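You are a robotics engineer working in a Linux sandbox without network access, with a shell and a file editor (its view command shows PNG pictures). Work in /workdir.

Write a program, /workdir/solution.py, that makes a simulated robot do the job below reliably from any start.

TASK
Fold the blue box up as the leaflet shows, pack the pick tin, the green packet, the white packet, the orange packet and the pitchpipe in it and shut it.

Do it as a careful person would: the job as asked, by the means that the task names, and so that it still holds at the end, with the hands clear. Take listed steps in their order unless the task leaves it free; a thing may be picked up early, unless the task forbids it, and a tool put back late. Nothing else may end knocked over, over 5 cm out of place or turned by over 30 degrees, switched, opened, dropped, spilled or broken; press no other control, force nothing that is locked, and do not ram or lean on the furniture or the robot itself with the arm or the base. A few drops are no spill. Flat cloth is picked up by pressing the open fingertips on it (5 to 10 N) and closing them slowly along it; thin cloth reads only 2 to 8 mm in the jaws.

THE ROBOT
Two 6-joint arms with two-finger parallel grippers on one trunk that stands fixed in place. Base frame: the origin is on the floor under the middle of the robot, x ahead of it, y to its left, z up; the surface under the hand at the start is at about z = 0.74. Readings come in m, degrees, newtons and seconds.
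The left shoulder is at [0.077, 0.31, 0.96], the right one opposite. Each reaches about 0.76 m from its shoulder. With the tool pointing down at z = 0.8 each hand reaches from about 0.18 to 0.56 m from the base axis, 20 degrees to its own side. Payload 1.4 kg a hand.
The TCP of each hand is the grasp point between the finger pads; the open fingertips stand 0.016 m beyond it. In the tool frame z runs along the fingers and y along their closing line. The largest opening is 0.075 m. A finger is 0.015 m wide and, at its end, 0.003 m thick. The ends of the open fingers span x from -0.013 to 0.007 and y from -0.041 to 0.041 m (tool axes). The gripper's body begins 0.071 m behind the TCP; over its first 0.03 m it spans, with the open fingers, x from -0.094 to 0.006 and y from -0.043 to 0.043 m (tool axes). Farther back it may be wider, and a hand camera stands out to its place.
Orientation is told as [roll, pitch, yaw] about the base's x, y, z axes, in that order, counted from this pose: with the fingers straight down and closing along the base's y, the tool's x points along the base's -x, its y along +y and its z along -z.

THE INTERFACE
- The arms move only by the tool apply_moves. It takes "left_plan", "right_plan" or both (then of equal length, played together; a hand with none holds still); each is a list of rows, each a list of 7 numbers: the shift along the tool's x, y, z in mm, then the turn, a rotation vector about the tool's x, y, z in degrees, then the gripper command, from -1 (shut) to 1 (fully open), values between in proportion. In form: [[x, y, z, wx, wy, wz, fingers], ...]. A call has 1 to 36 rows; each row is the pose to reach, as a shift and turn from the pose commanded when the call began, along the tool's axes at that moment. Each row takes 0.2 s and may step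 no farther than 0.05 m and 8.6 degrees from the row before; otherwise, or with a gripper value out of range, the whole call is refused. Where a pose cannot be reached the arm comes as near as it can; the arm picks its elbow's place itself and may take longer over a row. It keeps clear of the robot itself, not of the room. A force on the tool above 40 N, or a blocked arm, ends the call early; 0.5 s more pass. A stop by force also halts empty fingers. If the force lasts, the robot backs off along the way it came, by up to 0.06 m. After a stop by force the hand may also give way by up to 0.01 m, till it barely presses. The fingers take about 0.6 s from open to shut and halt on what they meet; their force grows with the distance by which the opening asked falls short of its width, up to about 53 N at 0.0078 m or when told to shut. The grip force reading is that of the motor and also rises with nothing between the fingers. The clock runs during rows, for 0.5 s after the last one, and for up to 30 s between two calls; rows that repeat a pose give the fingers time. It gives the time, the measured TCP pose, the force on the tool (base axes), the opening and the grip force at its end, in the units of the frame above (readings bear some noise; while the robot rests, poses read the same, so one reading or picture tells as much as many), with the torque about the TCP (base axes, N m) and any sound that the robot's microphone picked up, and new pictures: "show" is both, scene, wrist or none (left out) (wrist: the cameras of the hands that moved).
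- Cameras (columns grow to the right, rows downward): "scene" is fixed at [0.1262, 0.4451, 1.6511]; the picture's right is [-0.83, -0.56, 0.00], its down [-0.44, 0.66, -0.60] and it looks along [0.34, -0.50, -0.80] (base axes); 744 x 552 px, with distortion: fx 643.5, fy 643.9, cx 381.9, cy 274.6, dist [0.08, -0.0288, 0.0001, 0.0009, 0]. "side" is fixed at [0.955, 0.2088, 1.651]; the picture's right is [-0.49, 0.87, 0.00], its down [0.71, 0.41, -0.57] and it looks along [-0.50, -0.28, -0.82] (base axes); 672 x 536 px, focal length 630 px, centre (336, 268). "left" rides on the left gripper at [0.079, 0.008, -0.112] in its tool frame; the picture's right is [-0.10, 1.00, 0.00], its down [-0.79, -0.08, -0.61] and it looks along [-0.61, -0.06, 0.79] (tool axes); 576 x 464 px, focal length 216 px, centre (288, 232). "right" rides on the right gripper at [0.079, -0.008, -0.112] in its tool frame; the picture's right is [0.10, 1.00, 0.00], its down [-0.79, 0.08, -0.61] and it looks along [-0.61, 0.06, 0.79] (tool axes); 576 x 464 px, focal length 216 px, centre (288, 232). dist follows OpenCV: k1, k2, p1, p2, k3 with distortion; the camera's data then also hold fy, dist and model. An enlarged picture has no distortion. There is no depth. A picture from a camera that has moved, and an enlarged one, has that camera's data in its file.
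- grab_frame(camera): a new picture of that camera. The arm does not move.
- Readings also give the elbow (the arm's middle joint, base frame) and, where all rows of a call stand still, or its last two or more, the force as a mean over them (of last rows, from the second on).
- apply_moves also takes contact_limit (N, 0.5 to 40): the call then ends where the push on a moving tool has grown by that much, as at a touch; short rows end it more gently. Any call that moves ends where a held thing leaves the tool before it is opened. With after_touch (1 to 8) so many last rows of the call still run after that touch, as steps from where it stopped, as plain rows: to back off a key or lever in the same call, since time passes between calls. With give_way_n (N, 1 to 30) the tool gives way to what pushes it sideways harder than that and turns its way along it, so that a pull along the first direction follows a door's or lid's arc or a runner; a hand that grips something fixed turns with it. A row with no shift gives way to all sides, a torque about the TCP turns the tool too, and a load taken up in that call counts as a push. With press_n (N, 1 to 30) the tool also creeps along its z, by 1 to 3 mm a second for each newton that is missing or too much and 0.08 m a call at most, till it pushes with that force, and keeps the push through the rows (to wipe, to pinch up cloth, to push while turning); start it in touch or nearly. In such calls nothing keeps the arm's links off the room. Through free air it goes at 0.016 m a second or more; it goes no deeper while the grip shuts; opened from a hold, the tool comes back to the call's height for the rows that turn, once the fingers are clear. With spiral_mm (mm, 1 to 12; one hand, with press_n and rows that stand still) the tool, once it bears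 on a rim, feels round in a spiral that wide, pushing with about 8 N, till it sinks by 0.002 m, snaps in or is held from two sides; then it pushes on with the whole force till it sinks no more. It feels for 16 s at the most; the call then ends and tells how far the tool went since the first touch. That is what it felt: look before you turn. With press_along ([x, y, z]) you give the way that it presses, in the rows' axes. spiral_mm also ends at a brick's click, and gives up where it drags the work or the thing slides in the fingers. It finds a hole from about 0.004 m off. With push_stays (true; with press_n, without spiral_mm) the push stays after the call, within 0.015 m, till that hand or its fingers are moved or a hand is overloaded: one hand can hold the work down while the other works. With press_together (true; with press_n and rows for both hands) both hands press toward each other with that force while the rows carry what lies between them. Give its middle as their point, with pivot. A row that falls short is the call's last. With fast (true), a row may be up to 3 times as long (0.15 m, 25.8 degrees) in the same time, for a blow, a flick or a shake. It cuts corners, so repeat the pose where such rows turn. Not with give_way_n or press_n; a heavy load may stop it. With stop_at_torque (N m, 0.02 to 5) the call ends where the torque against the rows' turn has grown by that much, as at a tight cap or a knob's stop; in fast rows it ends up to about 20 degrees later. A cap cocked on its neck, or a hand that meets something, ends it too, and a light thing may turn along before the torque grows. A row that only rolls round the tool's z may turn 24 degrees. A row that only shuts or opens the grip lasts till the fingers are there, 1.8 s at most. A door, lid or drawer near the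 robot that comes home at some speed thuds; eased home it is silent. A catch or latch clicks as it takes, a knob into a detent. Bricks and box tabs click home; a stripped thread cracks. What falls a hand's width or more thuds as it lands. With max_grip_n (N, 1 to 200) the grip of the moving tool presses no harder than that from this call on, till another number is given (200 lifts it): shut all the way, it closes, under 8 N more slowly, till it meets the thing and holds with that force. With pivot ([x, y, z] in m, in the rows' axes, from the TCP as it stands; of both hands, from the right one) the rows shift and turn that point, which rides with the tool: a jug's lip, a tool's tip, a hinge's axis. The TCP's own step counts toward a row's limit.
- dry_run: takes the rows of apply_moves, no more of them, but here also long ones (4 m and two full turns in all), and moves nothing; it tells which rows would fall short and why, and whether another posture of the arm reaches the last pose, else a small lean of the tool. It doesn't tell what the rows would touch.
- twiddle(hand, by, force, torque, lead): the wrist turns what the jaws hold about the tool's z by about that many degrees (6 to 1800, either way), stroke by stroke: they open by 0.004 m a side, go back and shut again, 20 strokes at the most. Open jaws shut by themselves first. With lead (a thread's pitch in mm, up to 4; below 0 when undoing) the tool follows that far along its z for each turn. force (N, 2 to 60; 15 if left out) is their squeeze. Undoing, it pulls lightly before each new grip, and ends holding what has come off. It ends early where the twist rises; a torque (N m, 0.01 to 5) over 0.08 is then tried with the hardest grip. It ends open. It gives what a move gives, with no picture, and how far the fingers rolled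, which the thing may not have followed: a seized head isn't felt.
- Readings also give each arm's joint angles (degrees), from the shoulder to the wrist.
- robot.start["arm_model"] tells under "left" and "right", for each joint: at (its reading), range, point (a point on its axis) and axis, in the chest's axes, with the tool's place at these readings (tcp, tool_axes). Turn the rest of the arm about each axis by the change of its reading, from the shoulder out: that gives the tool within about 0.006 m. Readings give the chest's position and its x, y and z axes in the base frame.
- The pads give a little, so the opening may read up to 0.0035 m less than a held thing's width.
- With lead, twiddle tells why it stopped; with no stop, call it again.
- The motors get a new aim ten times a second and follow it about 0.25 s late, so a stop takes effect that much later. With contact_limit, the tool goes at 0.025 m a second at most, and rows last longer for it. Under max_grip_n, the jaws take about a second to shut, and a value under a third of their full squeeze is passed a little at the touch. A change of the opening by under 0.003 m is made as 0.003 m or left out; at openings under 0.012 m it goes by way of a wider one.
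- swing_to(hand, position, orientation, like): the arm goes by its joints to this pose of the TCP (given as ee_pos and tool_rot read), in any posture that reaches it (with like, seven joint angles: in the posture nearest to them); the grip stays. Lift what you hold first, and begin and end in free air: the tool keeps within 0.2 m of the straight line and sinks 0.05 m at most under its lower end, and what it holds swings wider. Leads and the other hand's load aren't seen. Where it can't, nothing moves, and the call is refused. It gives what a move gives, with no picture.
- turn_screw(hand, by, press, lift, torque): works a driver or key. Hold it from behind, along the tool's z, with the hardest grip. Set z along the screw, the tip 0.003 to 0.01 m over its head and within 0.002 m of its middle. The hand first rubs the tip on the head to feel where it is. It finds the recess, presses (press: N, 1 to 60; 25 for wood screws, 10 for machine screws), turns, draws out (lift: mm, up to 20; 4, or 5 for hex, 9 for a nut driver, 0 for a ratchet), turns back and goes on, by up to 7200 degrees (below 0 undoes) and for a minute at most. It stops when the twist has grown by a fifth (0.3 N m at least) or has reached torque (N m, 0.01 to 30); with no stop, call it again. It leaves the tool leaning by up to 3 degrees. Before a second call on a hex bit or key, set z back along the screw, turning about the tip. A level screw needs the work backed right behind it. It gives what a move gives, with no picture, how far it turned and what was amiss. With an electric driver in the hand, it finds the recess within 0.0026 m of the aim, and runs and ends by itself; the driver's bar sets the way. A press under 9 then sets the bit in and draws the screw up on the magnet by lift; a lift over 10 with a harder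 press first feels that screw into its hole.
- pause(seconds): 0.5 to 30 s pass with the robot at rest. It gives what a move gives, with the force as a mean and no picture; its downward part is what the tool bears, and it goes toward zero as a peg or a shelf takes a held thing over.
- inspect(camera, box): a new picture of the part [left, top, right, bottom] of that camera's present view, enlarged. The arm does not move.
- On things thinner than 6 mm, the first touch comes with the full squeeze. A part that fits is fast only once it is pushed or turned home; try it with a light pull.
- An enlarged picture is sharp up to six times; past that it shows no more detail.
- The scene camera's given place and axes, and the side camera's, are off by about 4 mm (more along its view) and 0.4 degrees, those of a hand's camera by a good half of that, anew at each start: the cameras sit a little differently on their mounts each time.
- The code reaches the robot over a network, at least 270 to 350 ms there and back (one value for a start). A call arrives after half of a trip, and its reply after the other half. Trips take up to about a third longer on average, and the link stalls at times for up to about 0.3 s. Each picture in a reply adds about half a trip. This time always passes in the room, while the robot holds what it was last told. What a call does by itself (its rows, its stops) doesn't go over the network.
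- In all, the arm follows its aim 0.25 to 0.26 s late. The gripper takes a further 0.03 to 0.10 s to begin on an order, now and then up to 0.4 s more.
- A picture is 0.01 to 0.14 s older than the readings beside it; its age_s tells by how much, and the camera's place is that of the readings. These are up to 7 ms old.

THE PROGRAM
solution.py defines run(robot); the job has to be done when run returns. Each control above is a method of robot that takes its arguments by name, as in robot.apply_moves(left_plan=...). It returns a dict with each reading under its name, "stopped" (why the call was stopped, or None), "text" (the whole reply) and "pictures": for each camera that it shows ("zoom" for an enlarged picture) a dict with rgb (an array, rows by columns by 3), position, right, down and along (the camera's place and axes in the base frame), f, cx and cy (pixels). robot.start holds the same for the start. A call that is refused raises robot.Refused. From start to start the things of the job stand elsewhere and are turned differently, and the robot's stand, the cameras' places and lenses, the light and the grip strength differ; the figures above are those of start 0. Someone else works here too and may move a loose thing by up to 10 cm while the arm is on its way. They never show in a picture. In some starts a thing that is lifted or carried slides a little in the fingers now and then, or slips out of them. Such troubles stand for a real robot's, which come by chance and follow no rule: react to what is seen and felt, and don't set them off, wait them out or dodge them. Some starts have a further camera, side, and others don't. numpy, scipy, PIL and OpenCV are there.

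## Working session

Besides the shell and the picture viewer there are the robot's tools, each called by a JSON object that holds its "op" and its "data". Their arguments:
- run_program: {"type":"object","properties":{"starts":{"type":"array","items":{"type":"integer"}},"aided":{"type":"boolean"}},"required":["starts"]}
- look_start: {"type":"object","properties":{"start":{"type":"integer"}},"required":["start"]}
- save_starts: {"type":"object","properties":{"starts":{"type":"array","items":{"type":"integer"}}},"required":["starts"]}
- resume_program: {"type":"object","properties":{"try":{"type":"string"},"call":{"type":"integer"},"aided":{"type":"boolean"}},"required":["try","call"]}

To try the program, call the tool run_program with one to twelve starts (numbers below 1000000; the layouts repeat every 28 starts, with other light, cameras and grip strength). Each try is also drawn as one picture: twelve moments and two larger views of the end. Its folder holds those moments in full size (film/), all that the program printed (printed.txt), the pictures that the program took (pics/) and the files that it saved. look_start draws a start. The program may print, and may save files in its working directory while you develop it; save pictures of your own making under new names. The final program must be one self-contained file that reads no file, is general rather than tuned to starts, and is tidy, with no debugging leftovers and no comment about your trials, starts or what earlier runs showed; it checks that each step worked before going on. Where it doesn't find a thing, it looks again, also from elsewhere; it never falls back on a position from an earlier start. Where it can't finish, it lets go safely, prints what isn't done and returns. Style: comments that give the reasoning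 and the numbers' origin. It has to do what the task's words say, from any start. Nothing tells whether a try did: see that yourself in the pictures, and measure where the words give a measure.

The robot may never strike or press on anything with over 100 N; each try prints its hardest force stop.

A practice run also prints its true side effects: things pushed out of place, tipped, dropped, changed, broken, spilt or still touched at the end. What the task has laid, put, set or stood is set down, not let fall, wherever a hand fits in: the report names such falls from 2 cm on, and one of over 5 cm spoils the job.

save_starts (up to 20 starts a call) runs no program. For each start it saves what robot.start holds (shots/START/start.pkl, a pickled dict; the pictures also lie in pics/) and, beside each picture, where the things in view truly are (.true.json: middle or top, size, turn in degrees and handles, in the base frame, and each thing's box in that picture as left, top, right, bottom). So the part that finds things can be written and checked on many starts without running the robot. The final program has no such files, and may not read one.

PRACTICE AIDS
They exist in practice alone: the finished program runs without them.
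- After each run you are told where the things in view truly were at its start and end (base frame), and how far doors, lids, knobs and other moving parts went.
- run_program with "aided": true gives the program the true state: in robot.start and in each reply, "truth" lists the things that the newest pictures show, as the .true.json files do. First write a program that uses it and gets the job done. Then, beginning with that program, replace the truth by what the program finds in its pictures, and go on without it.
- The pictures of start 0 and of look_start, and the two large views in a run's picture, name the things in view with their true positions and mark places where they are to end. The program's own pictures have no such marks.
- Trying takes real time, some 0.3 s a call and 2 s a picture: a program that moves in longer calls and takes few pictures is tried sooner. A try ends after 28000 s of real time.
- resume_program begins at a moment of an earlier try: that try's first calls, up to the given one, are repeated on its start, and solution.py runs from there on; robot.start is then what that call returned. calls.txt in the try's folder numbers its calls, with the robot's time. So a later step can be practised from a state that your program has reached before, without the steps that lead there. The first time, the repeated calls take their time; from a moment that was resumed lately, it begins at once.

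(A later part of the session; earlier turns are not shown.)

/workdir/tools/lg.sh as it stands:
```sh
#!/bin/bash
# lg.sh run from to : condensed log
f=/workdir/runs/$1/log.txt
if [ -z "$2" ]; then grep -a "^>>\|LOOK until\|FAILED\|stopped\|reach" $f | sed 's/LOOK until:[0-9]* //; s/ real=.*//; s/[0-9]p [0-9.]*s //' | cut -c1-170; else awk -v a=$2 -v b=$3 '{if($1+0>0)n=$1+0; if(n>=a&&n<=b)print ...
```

{"op": "resume_program", "data": {"try": "075_start4", "call": 186, "aided": true}}

```text
start 4: the program ran to its end; ended at 599 s after 150 calls; force stops 1, the hardest at 40 N; side effects: none; picture: runs/076_start4/film.png
truly, at the start (base frame, m): blue box middle [0.386, -0.065, 0.741], turned -100.0 degrees; pick tin middle [0.33, 0.201, 0.748], turned -133.0 degrees; blue box inside top [0.388, -0.065, 0.743], turned -100.0 degrees; green packet middle [0.545, 0.166, 0.749], turned 96.0 degrees; white packet middle [0.426, 0.125, 0.748], turned -156.0 degrees; orange packet middle [0.357, -0.264, 0.75], turned 94.0 degrees; pitchpipe middle [0.432, -0.356, 0.748], turned 138.0 degrees; hand brush middle [0.405, 0.385, 0.889], turned -88.0 degrees; blue box right side middle [0.368, -0.173, 0.741], turned to 0.0 degrees (shut 90.0, open 0.0); blue box right front ear middle [0.272, -0.157, 0.741], turned to -0.0 degrees (shut 90.0, open 0.0); blue box right back ear middle [0.461, -0.189, 0.741], turned to 0.0 degrees (shut 90.0, open 0.0); blue box front wall middle [0.292, -0.049, 0.741], turned to -0.0 degrees (shut 90.0, open 0.0); blue box wall top middle [0.266, -0.044, 0.741], turned to -0.0 degrees (shut 90.0, open 0.0); blue box back wall middle [0.48, -0.081, 0.741], turned to -0.0 degrees (shut 90.0, open 0.0); blue box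 inner wall middle [0.24, -0.04, 0.741], turned to -0.0 degrees (shut 90.0, open 0.0); blue box right lid wing middle [0.555, -0.195, 0.741], turned to 0.0 degrees (shut 90.0, open 0.0)
truly, at the end (base frame, m): blue box middle [0.342, -0.083, 0.741], turned -102.0 degrees; pick tin middle [0.33, 0.201, 0.748], turned -133.0 degrees; blue box inside top [0.344, -0.083, 0.743], turned -102.0 degrees; green packet middle [0.545, 0.166, 0.749], turned 96.0 degrees; white packet middle [0.426, 0.125, 0.748], turned -156.0 degrees; pitchpipe middle [0.432, -0.356, 0.748], turned 138.0 degrees; blue box left lid wing middle [0.545, -0.025, 0.764], turned to 1.4 degrees (shut 90.0, open 0.0); blue box lid middle [0.521, -0.122, 0.763], turned to -0.6 degrees (shut 90.0, open 0.0); blue box lid flap middle [0.595, -0.138, 0.792], turned to 46.5 degrees (shut 90.0, open 0.0); blue box right lid wing middle [0.503, -0.22, 0.764], turned to 0.3 degrees (shut 90.0, open 0.0); blue box back wall middle [0.435, -0.103, 0.746], turned to 11.3 degrees (shut 90.0, open 0.0); blue box right back ear middle [0.396, -0.156, 0.765], turned to 90.6 degrees (shut 90.0, open 0.0); blue box left back ear middle [0.422, -0.038, 0.765], turned to 89.7 degrees (shut 90.0, open 0.0); blue box left side middle [0.361, 0.002, 0.765], turned to 89.2 degrees (shut 90.0, open 0.0); blue box right side middle [0.324, -0.167, 0.765], turned to 90.0 degrees (shut 90.0, open 0.0); blue box wall top middle [0.275, -0.068, 0.789], turned to 90.0 degrees (shut 90.0, open 0.0)
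truly, parts that move: blue box right side turns from 90 (shut) to 0 (open) degrees: 0 at the start, 0 to 145.4 on the way, 90 at the end; blue box right front ear turns from 90 (shut) to 0 (open) degrees: -0 at the start, -25.4 to 155.7 on the way, 89.6 at the end; blue box right back ear turns from 90 (shut) to 0 (open) degrees: 0 at the start, -25.3 to 161.4 on the way, 90.6 at the end; blue box front wall turns from 90 (shut) to 0 (open) degrees: -0 at the start, -0 to 90.5 on the way, 89.4 at the end; blue box wall top turns from 90 (shut) to 0 (open) degrees: -0 at the start, -0 to 95.5 on the way, 90 at the end; blue box back wall turns from 90 (shut) to 0 (open) degrees: -0 at the start, -1.1 to 81.7 on the way, 11.3 at the end; blue box inner wall turns from 90 (shut) to 0 (open) degrees: -0 at the start, -0 to 102.9 on the way, 89.1 at the end; blue box right lid wing turns from 90 (shut) to 0 (open) degrees: 0 at the start, 0 to 0.3 on the way, 0.3 at the end
NOT DONE fold_wings: could not fold the left wing
```

```bash
cd /workdir && ls && wc -l src/*.py && cat tools/l2.sh && ls runs 2>/dev/null | tail -3; ls -d 07* */07* 2>/dev/null | tail -5
```

```text
__pycache__
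b.sh
dev.sh
exp
last.sh
old
pics
runs
shots
solution.py
src
start0
tools
v
   161 src/10_geom.py
   152 src/20_box.py
   455 src/30_vision.py
   259 src/40_hands.py
   452 src/50_place.py
   449 src/60_job.py
   117 src/90_dev.py
  2045 total
#!/bin/bash
# l2.sh run from to [width]: compact log without travel looks
/workdir/tools/lg.sh $1 $2 $3 260 | grep -av "^[0-9]* let_go\|^[0-9]* rise:\|LOOK [^u]" | sed -E 's/the commanded pose.*//; s/\(the readings.*//; s/stopped in row/ST/; s/the force on the tool passed its limit//; s/^([0-9]+) [a-z_]*:([0-9]+)/\1:\2/; s/LOOK until:[0-9]+ [0-9]+p [0-9.]+s/L/; s/ real=.*//' | cut -c1-${4:-170}
074_start4
075_start4
076_start4
runs/072_start4
runs/073_start4
runs/074_start4
runs/075_start4
runs/076_start4
```

```bash
cd /workdir && cat src/60_job.py
```

```text
# --------------------------------------------------------------------------- the job

# Card springs back: a crease that is held for 3 s comes to rest at about 0.58 of the angle at
# which it was held. So each one is folded well beyond where it is to stay.
DWELL = 3.0


def behind(panel, angles, x, y, lean, force=0.0, yaw=0.0):
    """Shut fingers that just touch a panel's outer face, with their ends over its point (x, y)."""
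    t = panel_poses(angles)[panel]
    tip = Tip(on_panel(panel, angles, x, y, 0), lean, yaw)
    face = apply(inverse(t) @ tip.pose(np.eye(4)), np.vstack([FINE_FACE, FINE_FACE * [1, -1, 1]]) * MM)
    depth = face[inside(PANELS[panel].outline, face[:, :2]), 2].max() / MM
    return tip.but(place=tip.place - t[:3, 2] * depth, push=force * t[:3, 2])


class Job(Workplace):
    """The leaflet's steps. Places are in mm in the box's frame; the right hand does most work."""

    def lay_out(self):
        """Put the blank where both hands reach all of it, with its lid away from the robot."""
        self.station = on_table(0.425, self.lane())
        self.until('lay the blank out', lambda: not self.misplaced(), self.settle)

    def lane(self):
        """The y at which the box is worked: between the table's middle, where there is most room,
        and 0.08 m to the right, where both hands reach best."""
        return (apply(self.table, [0.19, 0.355, 0])[1] - 0.08) / 2

    def prise(self, panel, edge, out, yaw=0, nod=0):
        """Raise a flat panel by some 13 degrees, enough for a finger to get under it.

        One fingertip stands on the table beyond the free edge, and the other on the card within
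        the crease. They squeeze about as hard as the inner one's friction bears, and the edge
        clings to the outer one as the hand rocks inward."""
        out = np.array(out)
        outer = int(np.sign(rot_z(yaw)[:2, 1] @ out))

        def tip(finger, rock, z, width=74):  # the jaws' middle stays 38 mm within the edge
            place = edge + out * (finger * width / 2 - 38)
            return Tip((*place, z), (nod, 0) - rock * out, yaw, width, finger * outer)

        landing = tip(1, -7, 0).shifted(*9 * out, 0)
        self.approach(right=landing.shifted(0, 0, 65))
        self.expect({panel: (13, 0, 40)})
        self.go(right=[landing.shifted(0, 0, 14)])
        self.go(step=8, right=[landing, landing.pressing(4), tip(1, -7, 0).pressing(4, -3 * out),
                               tip(0, -3.5, CARD / 2).pressing(15, -out)])
        self.hands.grip('right', 0, 15)
        width = self.hands.width('right')
        rock = 33 if width > 34 else 0  # else the finger has slid over the edge
        self.go(turn=4, dwell=2, right=[tip(-1, r, CARD, width).but(squeeze=True).pressing(18) for r in (0, rock)])
        self.hands.opening['right'] = self.hands.width('right')
        self.go(dwell=0.4, grip=200, right=[tip(0, rock, 36, 72)])
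        self.go(right=[tip(0, rock / 2, 80, 72)])

    def hold(self, hand, tip, force):
        """Press the box down with a hand that is over the place."""
        self.go(**{hand: [tip.shifted(0, 0, 15)]})
        self.go(step=8, **{hand: [tip, tip.pressing(force)]})

    def sweep(self, panel, x, edge, nod, furthest, hardest):
        """One hand presses the card to the table, and the other takes a side or a wing over, whose
        free edge (at y = ±edge in the blank) is off the table.

        That edge clings to a finger's flank and won't slide along it, so the tip follows an arc
        that keeps the edge 10 mm up the flank. The crease's resistance grows with its angle."""
        hand = panel.split()[0]
        s, helper = SIGN[hand], OTHER[hand]

        def tip(angle):
            lean = np.interp(angle, (45, 85, 135, 160), (26, 23, 12, 10))
            below = 10 * math.sin(math.radians(min(90, lean + angle)))
            force = np.interp(angle, (0, furthest - 15, furthest), (0, 8.5, hardest))
            touch = behind(panel, {panel: angle}, x, s * (edge - below), (nod, s * lean), force)
            return touch.but(place=np.maximum(touch.place, (-np.inf, -np.inf, 4)))

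        # The wings are off the table while the lid is, which goes down once the finger is under one.
        rise = on_panel(PANELS[panel].parent, self.box.angles, x, 0, 0)[2]
        now = max(self.angle(panel), min(rise, 22))
        entry, holder = tip(now).shifted(0, s * 12, 0), Tip((x, -s * 12, CARD), (nod - 4, -s * 27))
        touch = holder.shifted(0, 0, rise) if rise > 4 else holder.pressing(22)
        self.approach(**{hand: entry.shifted(0, s * 10, 75), helper: holder.shifted(0, 0, 80)})
        self.expect({panel: (0.58 * furthest, 0, 120)} | dict.fromkeys(carried_by(panel)[1:], (-15, -60, 10)))
        self.go(step=15, **{helper: [holder.shifted(0, 0, 40), holder.shifted(0, 0, rise), touch],
                            hand: [entry.shifted(0, s * 5, 25)]})
        angles = [now, *np.arange(now + 12, furthest - 20, 18), furthest - 15, furthest]
        self.go(step=8, dwell=DWELL, **{hand: [entry, *map(tip, angles)],
                                        helper: [touch, touch, holder.pressing(22)]})
        self.go(step=15, **{hand: [tip(furthest - 25).shifted(0, 0, 3), tip(furthest - 50).shifted(0, 0, 8),
                                   tip(80).shifted(0, s * 8, 20), tip(80).shifted(0, s * 20, 55)]})
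        self.go(step=15, **{helper: [holder, holder.shifted(0, 0, 30), holder.shifted(0, 0, 85)]})

    # ---- 2: the sides

    def raise_sides(self):
        """The sides have to rest nearly upright: else their ears stand too high, and jam under the
        inner wall. Beyond 135 degrees the ears meet the flat end walls and give way outward."""
        for side, s in SIGN.items():
            def attempt():
                self.until(f'prise up the {panel}', lambda: self.angle(panel) > 8,
                           lambda: self.prise(panel, (0, s * 133.2), (0, s), nod=-4))
                self.sweep(panel, 0, 133.2, 0, 149, 17)

            panel = side + ' side'
            self.until(f'fold the {panel}', lambda: self.angle(panel) > 70, attempt)

    # ---- 3: the ears

    def turn_ears(self):
        for side, (end, e) in itertools.product(HANDS, (('front', -1), ('back', 1))):
            panel = f'{side} {end} ear'
            self.until(f'fold the {panel} in', lambda: self.angle(panel) > 72,
                       lambda: self.turn_ear(panel, side, e))

    def turn_ear(self, panel, hand, e):
        """Take an ear round its crease (e: -1 in front, 1 behind) and squeeze it against its side,
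        while the other hand holds the floor down. The finger starts low and leans out, so that it
        tips the ear's end up; else that end digs into the floor."""
        s, helper = SIGN[hand], OTHER[hand]

        def tip(angle, z, lean, force=0.0, radius=44 if e < 0 else 41):
            c, n = math.cos(math.radians(angle)), math.sin(math.radians(angle))
            nod = 16 if e > 0 else np.clip(8 + angle / 3, 5, 26)
            return Tip((e * (68 + radius * c), s * (89 - radius * n), z), (-nod, s * lean),
                       push=(-e * force * n, -s * force * c, 0))

        now = min(self.angle(panel), 0)
        first, holder = tip(now - 22, 9, 30, radius=50), Tip((-35 if e < 0 else 0, -s * 28, CARD), (-5, -s * 26))
        self.approach(**{hand: first.shifted(0, s * 15, 60), helper: holder.shifted(0, 0, 70)})
        self.expect({panel: (88, -60, 120), hand + ' side': (80, 50, 95)})
        self.hold(helper, holder, 22)
        self.go(**{hand: [first]})
        self.go(step=10, dwell=DWELL, **{hand: [
            tip(now, 9, 30), tip(0, 9, 30), tip(20, 10, 30, 1.5), tip(40, 12, 30, 3), tip(60, 19, 24, 4),
            tip(80, 27, 16, 4), tip(100, 32, 8, 4), tip(118, 23, 0, 4), tip(135, 14, -2, 5, 38)]})
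        self.go(step=15, **{hand: [tip(115, 12, 0), tip(90, 11, 8), tip(65, 11, 12), tip(45, 12, 15),
                                   tip(45, 75, 15)]})
        if e > 0:  # the ears have pushed the side outward a little, so it is stood up again
            upright = behind(hand + ' side', {hand + ' side': 90}, 20, s * 124, (-12, s * 12), 3)
            self.go(step=15, dwell=1, **{hand: [upright.shifted(0, s * 25, 35), upright.shifted(0, s * 20, 0), upright]})
            self.go(step=15, **{hand: [upright.shifted(0, s * 18, 0), upright.shifted(0, s * 22, 40)]})
        self.go(**{helper: [holder.shifted(0, 0, 20), holder.shifted(0, 0, 70)]})

    # ---- 4 and 5: the front wall, and the inner wall rolled over it

    def build_front(self):
        def rolled():
            return self.angle('front') > 80  # it stays so only while the inner wall holds it

        self.station = on_table(0.44, self.lane())  # farther out, so that the hand clears the trunk
        self.hands.clicks = 0
        self.until('lock the front wall', lambda: rolled() and self.hands.clicks > 0,
                   lambda: self.press_wall() if rolled() else self.roll_front(), tries=7)
        self.box = self.box.folded({'top': 82, 'inner': 97})

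    def press_wall(self):
        """The tabs click home when the inner edge of the wall's top is pressed down over them."""
        top = Tip((-66.5, 0, 50), (6, 0))
        self.approach(right=top.shifted(0, 0, 30))
        self.expect({'front': (90, 0, 100)})
        self.go(step=8, dwell=DWELL, right=[top.shifted(0, 0, 7), top.pressing(20)])
        self.go(right=[top.shifted(0, 0, 10), top.shifted(0, 0, 50)])

    def roll_front(self):
        """The left hand pinches the left side upright and presses the box down, while the right one
        brings up the front wall and rolls the inner wall over the ears."""
        slope = 90 - self.angle('left side')
        slant, pinch = Tip((5, 87.5, 3), (-8, slope), 0, 34), Tip((5, 86.5, 3), (-8, 0))
        self.approach(left=slant.shifted(0, 65 * math.tan(math.radians(slope)), 65),
                      right=Tip((-175, -45, 100), (-8, 0), 90))
        self.go(left=[slant.shifted(0, 2, 10)])
        self.go(step=8, dwell=0.4, left=[pinch.but(width=16), pinch.but(width=10).pressing(4), pinch.pressing(4)])
        front, curl = self.angle('front'), self.angle('top') + self.angle('inner')
        self.expect({h + ' side': (90, 60, 95) for h in HANDS} | {'front': (90, 0, 100), 'inner': (98, 0, 110)})
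        if front + curl < 75:
            self.lift_front(pinch, front, curl)
        else:  # it has sprung back from an earlier attempt, and already leans over the ears
            start = self.outside(front, 36, -25, 66).shifted(-12, 0, 0)
            self.go(left=[pinch.pressing(14)], right=[start.shifted(-10, 0, 45), start])
            self.go(step=9, right=[self.outside(angle, 36, -25, 66) for angle in (front, (front + 90) / 2, 90)]
                    + [self.outside(90, 36, -8, 45), self.outside(90, 27, 0, 36)])
        self.lock_front()
        self.go(left=[pinch.but(width=30).shifted(0, 0, z) for z in (1, 70)])

    @staticmethod
    def outside(front, height, nod, width):
        """Open jaws with the outer pad on the front wall, its end this far up that wall."""
        overhang = (48 - height) * max(0, math.tan(math.radians(nod + 90 - front)))
        return Tip(on_panel('front', {'front': front}, -71.5 - height, -45, 0.5 + overhang), (nod, -8), 90, width, 1)

    def lift_front(self, pinch, front, curl):
        """One finger carries the inner wall up and over, which brings the front wall after it. To let
        it under that wall's edge, the left hand first tips the box up a little."""
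        def lifting(front, curl, nod, along=0.0):
            # The edge clings 10 mm up the finger's flank while the finger pushes along the card.
            # The strip's two creases give in about the ratio that the pictures show.
            edge = on_panel('inner', {'front': front, 'top': 0.3 * curl, 'inner': 0.7 * curl}, -173.7, -45, 0)
            push = rot_vec((0, front + curl, 0)) @ [along, 0, 2 * (curl > 0)]
            return Tip(edge + rot_vec((0, nod, 0)) @ [-4, 0, -10], (nod, 0), 90, push=push)

        def carried(front, curl):  # the jaws open, so that the other finger comes down outside
            a = front + curl
            nod, width, force, at = (np.interp(a, (123, 145, 163, 178, 190, 203, 221, 243), values) for values in (
                (-20, -18, -12, -8, -5, -5, -3, 0), (0, 0, 25, 52, 66, 66, 52, 30),
                (3, 4, 5, 7, 8, 8, 7, 3), (162, 160, 158, 156, 156, 156, 158, 160)))
            top = max(curl / 3, curl - 80)
            place = on_panel('inner', {'front': front, 'top': top, 'inner': curl - top}, -at, -45, 2.5)
            push = rot_vec((0, a, 0)) @ [0, 0, force]
            return Tip(place, (nod, -8), 90, width, -1, np.minimum(push, (np.inf, np.inf, 0)))

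        height = on_panel('inner', self.box.angles, -173.7, -45, 0)[2]
        tilt = math.degrees(max(0, 20 - height) / 245)  # the edge lies 245 mm from the back crease
        front = max(front, 9 - curl / 2)
        entry = lifting(front, curl, -8).shifted(-10, 0, 0)
        self.go(step=15, left=[pinch.but(carry=turn_about(PANELS['floor'].point, (0, 1, 0), tilt))], right=[entry])
        self.go(step=7, right=[lifting(front, curl, -14, 2)])
        self.go(step=4, left=[pinch, pinch.pressing(14)], right=[lifting(front, curl, -14, 4)])
        self.go(step=7, right=[lifting(f, max(c, curl), nod, along) for f, c, nod, along in
                               ((front - 3, 20, -14, 5), (15, 27, -17, 4), (28, 32, -20, 2), (42, 36, -20, 0))
                               if f > front - 4])
        self.go(step=9, right=[carried(f, max(c, curl)) for f, c in (
            (60, 40), (78, 45), (90, 55), (88, 75), (86, 92), (85, 105), (85, 118), (86, 135), (88, 155))])

    def lock_front(self):
        """Squeezed low down by a rising finger, the tabs scrape over the floor to its slots. The hand
        leans inward, or its pads would squash the wall's top; sliding down, it draws the tabs in."""
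        self.go(step=6, right=[self.outside(90, 18, 0, 22), self.outside(90, 6, 4, 28)])
        for height, width in ((6, 24), (7, 20), (9, 16)):
            self.go(step=6, dwell=0.4, right=[self.outside(90, height, 4, width)])
        astride = self.outside(90, 11, 4, 12.5).but(squeeze=True)
        self.go(dwell=1.2, grip=22, right=[astride])
        self.go(step=4, dwell=1.2, right=[astride.shifted(0, 0, -8).pressing(10)])
        self.hands.grip('right', 20)
        self.go(right=[Tip((-68.5, -45, 10), (0, -8), 90, 40), Tip((-68.5, -55, 80), (0, -8), 90, 40)])

    # ---- 6 and 7: the back wall, the flap and the wings

    def crease_back(self):
        self.until('crease the back wall', lambda: self.angle('back') > 28 and self.angle('floor') < 8,
                   self.roll_tray)

    def roll_tray(self):
        """The back wall lies flat between the floor and the lid, out of any finger's reach. So the
        tray is taken by its right side and stood on that wall, which makes the same fold. It is
        then put down nearer to the robot, where the hands reach the lid."""
        def about_crease(tilt, back=0.0, lift=1.0):
            return pose((-back * MM, 0, lift * MM)) @ turn_about(PANELS['floor'].point, (0, 1, 0), tilt)

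        tilt = self.angle('floor') if self.angle('floor') > 8 else 0.0
        pinch = Tip((22, -86.5, 13), (-50, 0), carry=about_crease(tilt, lift=0))
        self.approach(right=pinch.but(width=30).shifted(0, 0, 70))
        self.go(right=[pinch.but(width=30).shifted(0, 0, 4)])
        self.go(step=8, dwell=0.4, right=[pinch.but(width=16), pinch.but(width=8), pinch])

        edge = apply(self.table, [0, 0.355, 0])[0]
        self.station = on_table(max(0.35, edge + 0.08), self.lane() - 0.005, -5)
        # Upright, the hand leans 40 degrees outward and reaches only to x = 0.32, so the tray slides
        # toward the robot as it rolls; its crease stays 25 mm or more within the table's edge.
        slide = (self.station[0, 3] + 0.0715 - max(0.31, edge + 0.025)) / MM
        self.box = Box(self.station, self.box.angles)
        self.expect({'floor': (0, 0, 60), 'back': (38, 0, 60)})

        def rolled(tilt, lift=1.0):
            return pinch.but(carry=about_crease(tilt, slide * max(0, tilt - 8) / 82, lift))

        self.go(step=20, holding=True, right=[rolled(max(tilt, 8), 3)])
        self.go(step=15, turn=6, dwell=DWELL, holding=True,
                right=[rolled(t) for t in (20, 30, 45, 60, 75, 90) if t > tilt])
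        self.go(step=15, turn=6, holding=True,
                right=[rolled(75), rolled(60, 2), rolled(45, 3), rolled(20, 3), rolled(0, 2), rolled(0, 0)])
        free = pinch.but(width=24, carry=pose())
        self.go(right=[free, free.but(lean=(-35, 0)).shifted(0, 0, 20),
                       free.but(lean=(-20, 0)).shifted(0, 0, 70)])

    def fold_flap(self):
        def attempt():
            self.crease_back()
            self.fork_flap()

        self.until('fold the flap', lambda: self.angle('flap') > 40 and self.angle('back') < 20, attempt)

    def fork_flap(self):
        """The raised lid is taken between the open jaws, one finger behind the flap and one on the
        lid's face. They shut as they lay the lid back, which folds the flap and flattens the back
        wall again, so that the wings can be pressed against the table."""
        def fork(back, nod, width, inward=25, force=0, pull=0):
            a = math.radians(back)
            return Tip(on_panel('lid', {'back': back}, 251.5 - inward, -35, -CARD), (nod, -8), 90, width, 1,
                       (force * math.sin(a) - pull, 0, -force * math.cos(a)))

        def closing(back, nod, force=0):
            # The flap's end (38.4 mm from its crease) stays at the depth on the outer finger at
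            # which it was caught, as it won't slide there.
            slope = math.radians(back + nod)
            share = min(1, (depth - 25 * math.sin(slope)) / 38.4)
            return fork(back, nod, max(25, 38.4 * math.sqrt(1 - share ** 2) + 25 * math.cos(slope) - 4),
                        force=force, pull=4)

        holder = Tip((-25, 20, CARD), (-14, 0), -20, 60)
        self.approach(left=holder.shifted(0, 0, 80),
                      right=fork(self.angle('back'), -17, 72, 29).shifted(-12, 0, 45))
        self.hold('left', holder, 20)
        back = self.angle('back')
        depth = 63 * math.sin(math.radians(back - 17))
        self.expect({'back': (10, 0, 45), 'flap': (52, 0, 80)})
        self.go(right=[fork(back, -17, 72, 29)])
        self.go(step=8, right=[closing(back, -17)])
        self.go(step=8, right=[closing(0.7 * back + 3.6, -20, 1),
                               closing(0.4 * back + 7.2, -24, 2), closing(12, -31, 3)])
        self.go(step=8, dwell=DWELL, right=[fork(10, -28, 8, 8, 2)])
        self.go(step=15, right=[fork(11, -28, 50, 15), fork(22, -25, 50, 15),
                                fork(22, -25, 50, 15).shifted(-20, 0, 50)])
        self.go(left=[holder.shifted(0, 0, 20), holder.shifted(0, 0, 80)])

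    def fold_wings(self):
        def attempt():
            if on_panel(panel, self.box.angles, 192, SIGN[side] * 120.3, 0)[2] < 6:
                self.prise(panel, (192, SIGN[side] * 120.3), (0, SIGN[side]), nod=-24)
            else:
                self.sweep(panel, 192, 120.3, -24, 160, 10)

        for side in HANDS:
            panel = side + ' wing'
            self.until(f'fold the {panel}', lambda: self.angle(panel) > 86, attempt)

    # ---- the things

    def pack(self):
        self.until('pack all five things', lambda: len(self.packed) == len(THINGS), self.pack_next, tries=20)

    def pack_next(self):
        """Pack the first thing that is still waiting, or lay it so that it can be."""
        for thing in (thing for thing in THINGS if thing not in self.packed):
            if thing not in self.places:
                self.locate(thing, 'right')
            try:
                if way := self.way_to_slot(thing, self.places[thing]):
                    self.carry(thing, *way)
                elif not self.bring_near(thing):
                    continue
            except Slipped:
                print(f'The {thing.name} slipped.')
                self.let_go()
                self.locate(thing, 'right')
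            if self.in_box(thing, 4) and gap(self.places[thing], self.slot(thing))[0] < 0.014:
                self.packed.add(thing)
            return
        raise Trouble('no hand can get at the rest')

    def bring_near(self, thing):
        """Lay a thing beside the box, turned for its slot; failing that, take it half the way."""
        def packable(goal):  # even if the thing ends a little off it
            return all(self.way_to_slot(thing, goal @ pose(0.01 * off, rot_z(10 * off[0])))
                       for off in np.array([(0, 0, 0), (1, 1, 0), (-1, -1, 0)]))

        here, outlines = self.places[thing], self.box.outlines()
        side = np.sign(apply(inverse(self.box.frame), here[:3, 3])[1])
        beside = apply(self.box.frame, [0.02, side * 0.18, 0])
        goals = (on_table(*spot[:2], thing.slot[2] + turn) for spot in self.free_spots(thing, outlines, beside)
                 for turn in (0, 180, 35, 215, -35, 145))
        halfway = (pose(spot, here[:3, :3]) for spot in self.free_spots(thing, outlines, (here[:3, 3] + beside) / 2))
        return self.shift_thing(thing, filter(packable, goals)) or self.shift_thing(thing, halfway)

    def slot(self, thing):
        x, y, _ = thing.slot
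        return self.box.frame @ pose((x * MM, y * MM, CARD * MM))

    def way_to_slot(self, thing, frame):
        """How to take a thing from here to its slot, where the jaws close along y, or None."""
        turns = range(0, 360, 30) if thing.round else (thing.slot[2], thing.slot[2] + 180)
        turns = [turn for turn in turns if abs(wrap(heading(frame) + turn)) < 110]
        for grip in self.grips(thing, frame, sorted(turns, key=lambda t: abs(wrap(heading(frame) + t))),
                               [(-18, 0), (-26, 0)]):
            if lift := self.lift_for(thing, grip, self.slot(thing)):
                return grip, self.slot(thing), lift
        return None

    # ---- 8: the lid

    def shut(self):
        self.until('shut the lid', lambda: self.angle('lid') > 85 and self.angle('back') > 80, self.close_lid, 1)

    def close_lid(self):
        def hook(back, lid, flap, nod):
            return behind('flap', {'back': back, 'lid': lid, 'flap': flap}, 267.5, -30, (nod, -18), yaw=90)

        def straddle(lid, flap, nod, force=0, width=None, y=-15, out=22):
            poses = panel_poses({'back': 90, 'lid': lid, 'flap': flap})
            place = apply(poses['flap'], np.array([251.5 + out, y, -1]) * MM) / MM
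            tip = Tip(place, (nod, -18), 90, 0, 1, force * poses['flap'][:3, 2])
            across, normal = -tip.pose(np.eye(4))[:3, 1], poses['lid'][:3, 2]
            on_lid = apply(poses['lid'], np.array([200, y, -1]) * MM) / MM
            return tip.but(width=width or (on_lid - place) @ normal / (across @ normal))

        def rear(lid, nod):
            return Tip(on_panel('lid', {'back': 90, 'lid': lid}, 229.5, -15, 1), (nod, -18), 90, width, -1)

        flap = self.angle('flap')
        way = [hook(self.angle('back') + 2, 0, flap + 2, -24), hook(30, 8, flap + 6, -24),
               hook(50, 18, flap + 8, -24), hook(70, 25, 62, -24), hook(85, 30, 64, -26),
               hook(90, 42, 66, -30), hook(90, 52, 68, -32)]
        holder = Tip((-68, 55, 51), (-33, 40), -80)
        self.approach(left=holder.shifted(0, 0, 30), right=way[0].shifted(8, 0, 50))
        self.go(step=8, left=[holder, holder.pressing(10)],
                right=[way[0].shifted(12, 0, 20), way[0].shifted(8, 0, 0)])
        self.expect({'back': (90, 0, 95), 'lid': (55, 0, 95), 'flap': (58, 40, 80)})
        self.go(step=15, right=way)
        self.go(step=15, left=[holder, holder.shifted(-8, 8, 15), holder.shifted(-10, 70, 35)])
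        self.go(step=8, right=[hook(90, 59, 70, -34)])
        self.look()

        anchor = Tip((87, 0, 0), (-9, 30), 0, 55, 1)
        self.go(left=[Tip((0, 150, 90), (-15, 35), -40, 30), Tip((105, 110, 80), (-6, 30), 0, 50),
                      anchor.shifted(15, 30, 60), anchor.shifted(10, 0, 20)])
        self.go(step=6, left=[anchor.shifted(1, 0, 8), anchor, anchor.pressing(15)])
        width = straddle(65, 106, -33).width
        self.go(step=6, right=[straddle(58, 70, -33, 0, width, -25, 18)])
        self.go(step=6, right=[straddle(lid, flap, -33, force, width) for lid, flap, force in
                               ((61, 85, 1), (64, 98, 2), (65, 106, 3), (65, 106, 6), (65, 106, 9))])
        self.expect({'lid': (67, 50, 80), 'flap': (90, 60, 115)})
        self.look()
        self.go(step=6, right=[straddle(lid, 106, 32 - lid, 9) for lid in (70, 75, 79)])
        self.expect({'lid': (76, 50, 90), 'flap': (104, 60, 115)})
        self.look()
        self.go(step=15, left=[anchor.shifted(3, 0, 5), anchor.shifted(10, 10, 20),
                               anchor.shifted(15, 60, 60), Tip((100, 130, 90), (-10, 20), 0, 50)])
        self.go(step=6, right=[rear(80, -25), rear(81, -8)])
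        self.go(step=6, dwell=DWELL, right=[rear(86, 0), rear(90, 0).pressing(8)])
        self.expect({'back': (88, 0, 95), 'lid': (92, 0, 95), 'flap': (88, 40, 100)})
        self.go(step=15, right=[rear(90, 0).shifted(0, 0, 10), rear(90, 0).shifted(0, -30, 80)])

    def steps(self):
        return [self.survey, self.lay_out, self.raise_sides, self.turn_ears, self.build_front,
                self.crease_back, self.fold_flap, self.fold_wings, self.pack, self.shut, self.travel_alone]


def run(robot):
    job = Job(robot)
    for step in job.steps():
        try:
            step()
        except Trouble as trouble:
            print(f'Not done: {trouble}.')
            job.let_go()
            return
    print('The box is folded, packed and shut.')
```

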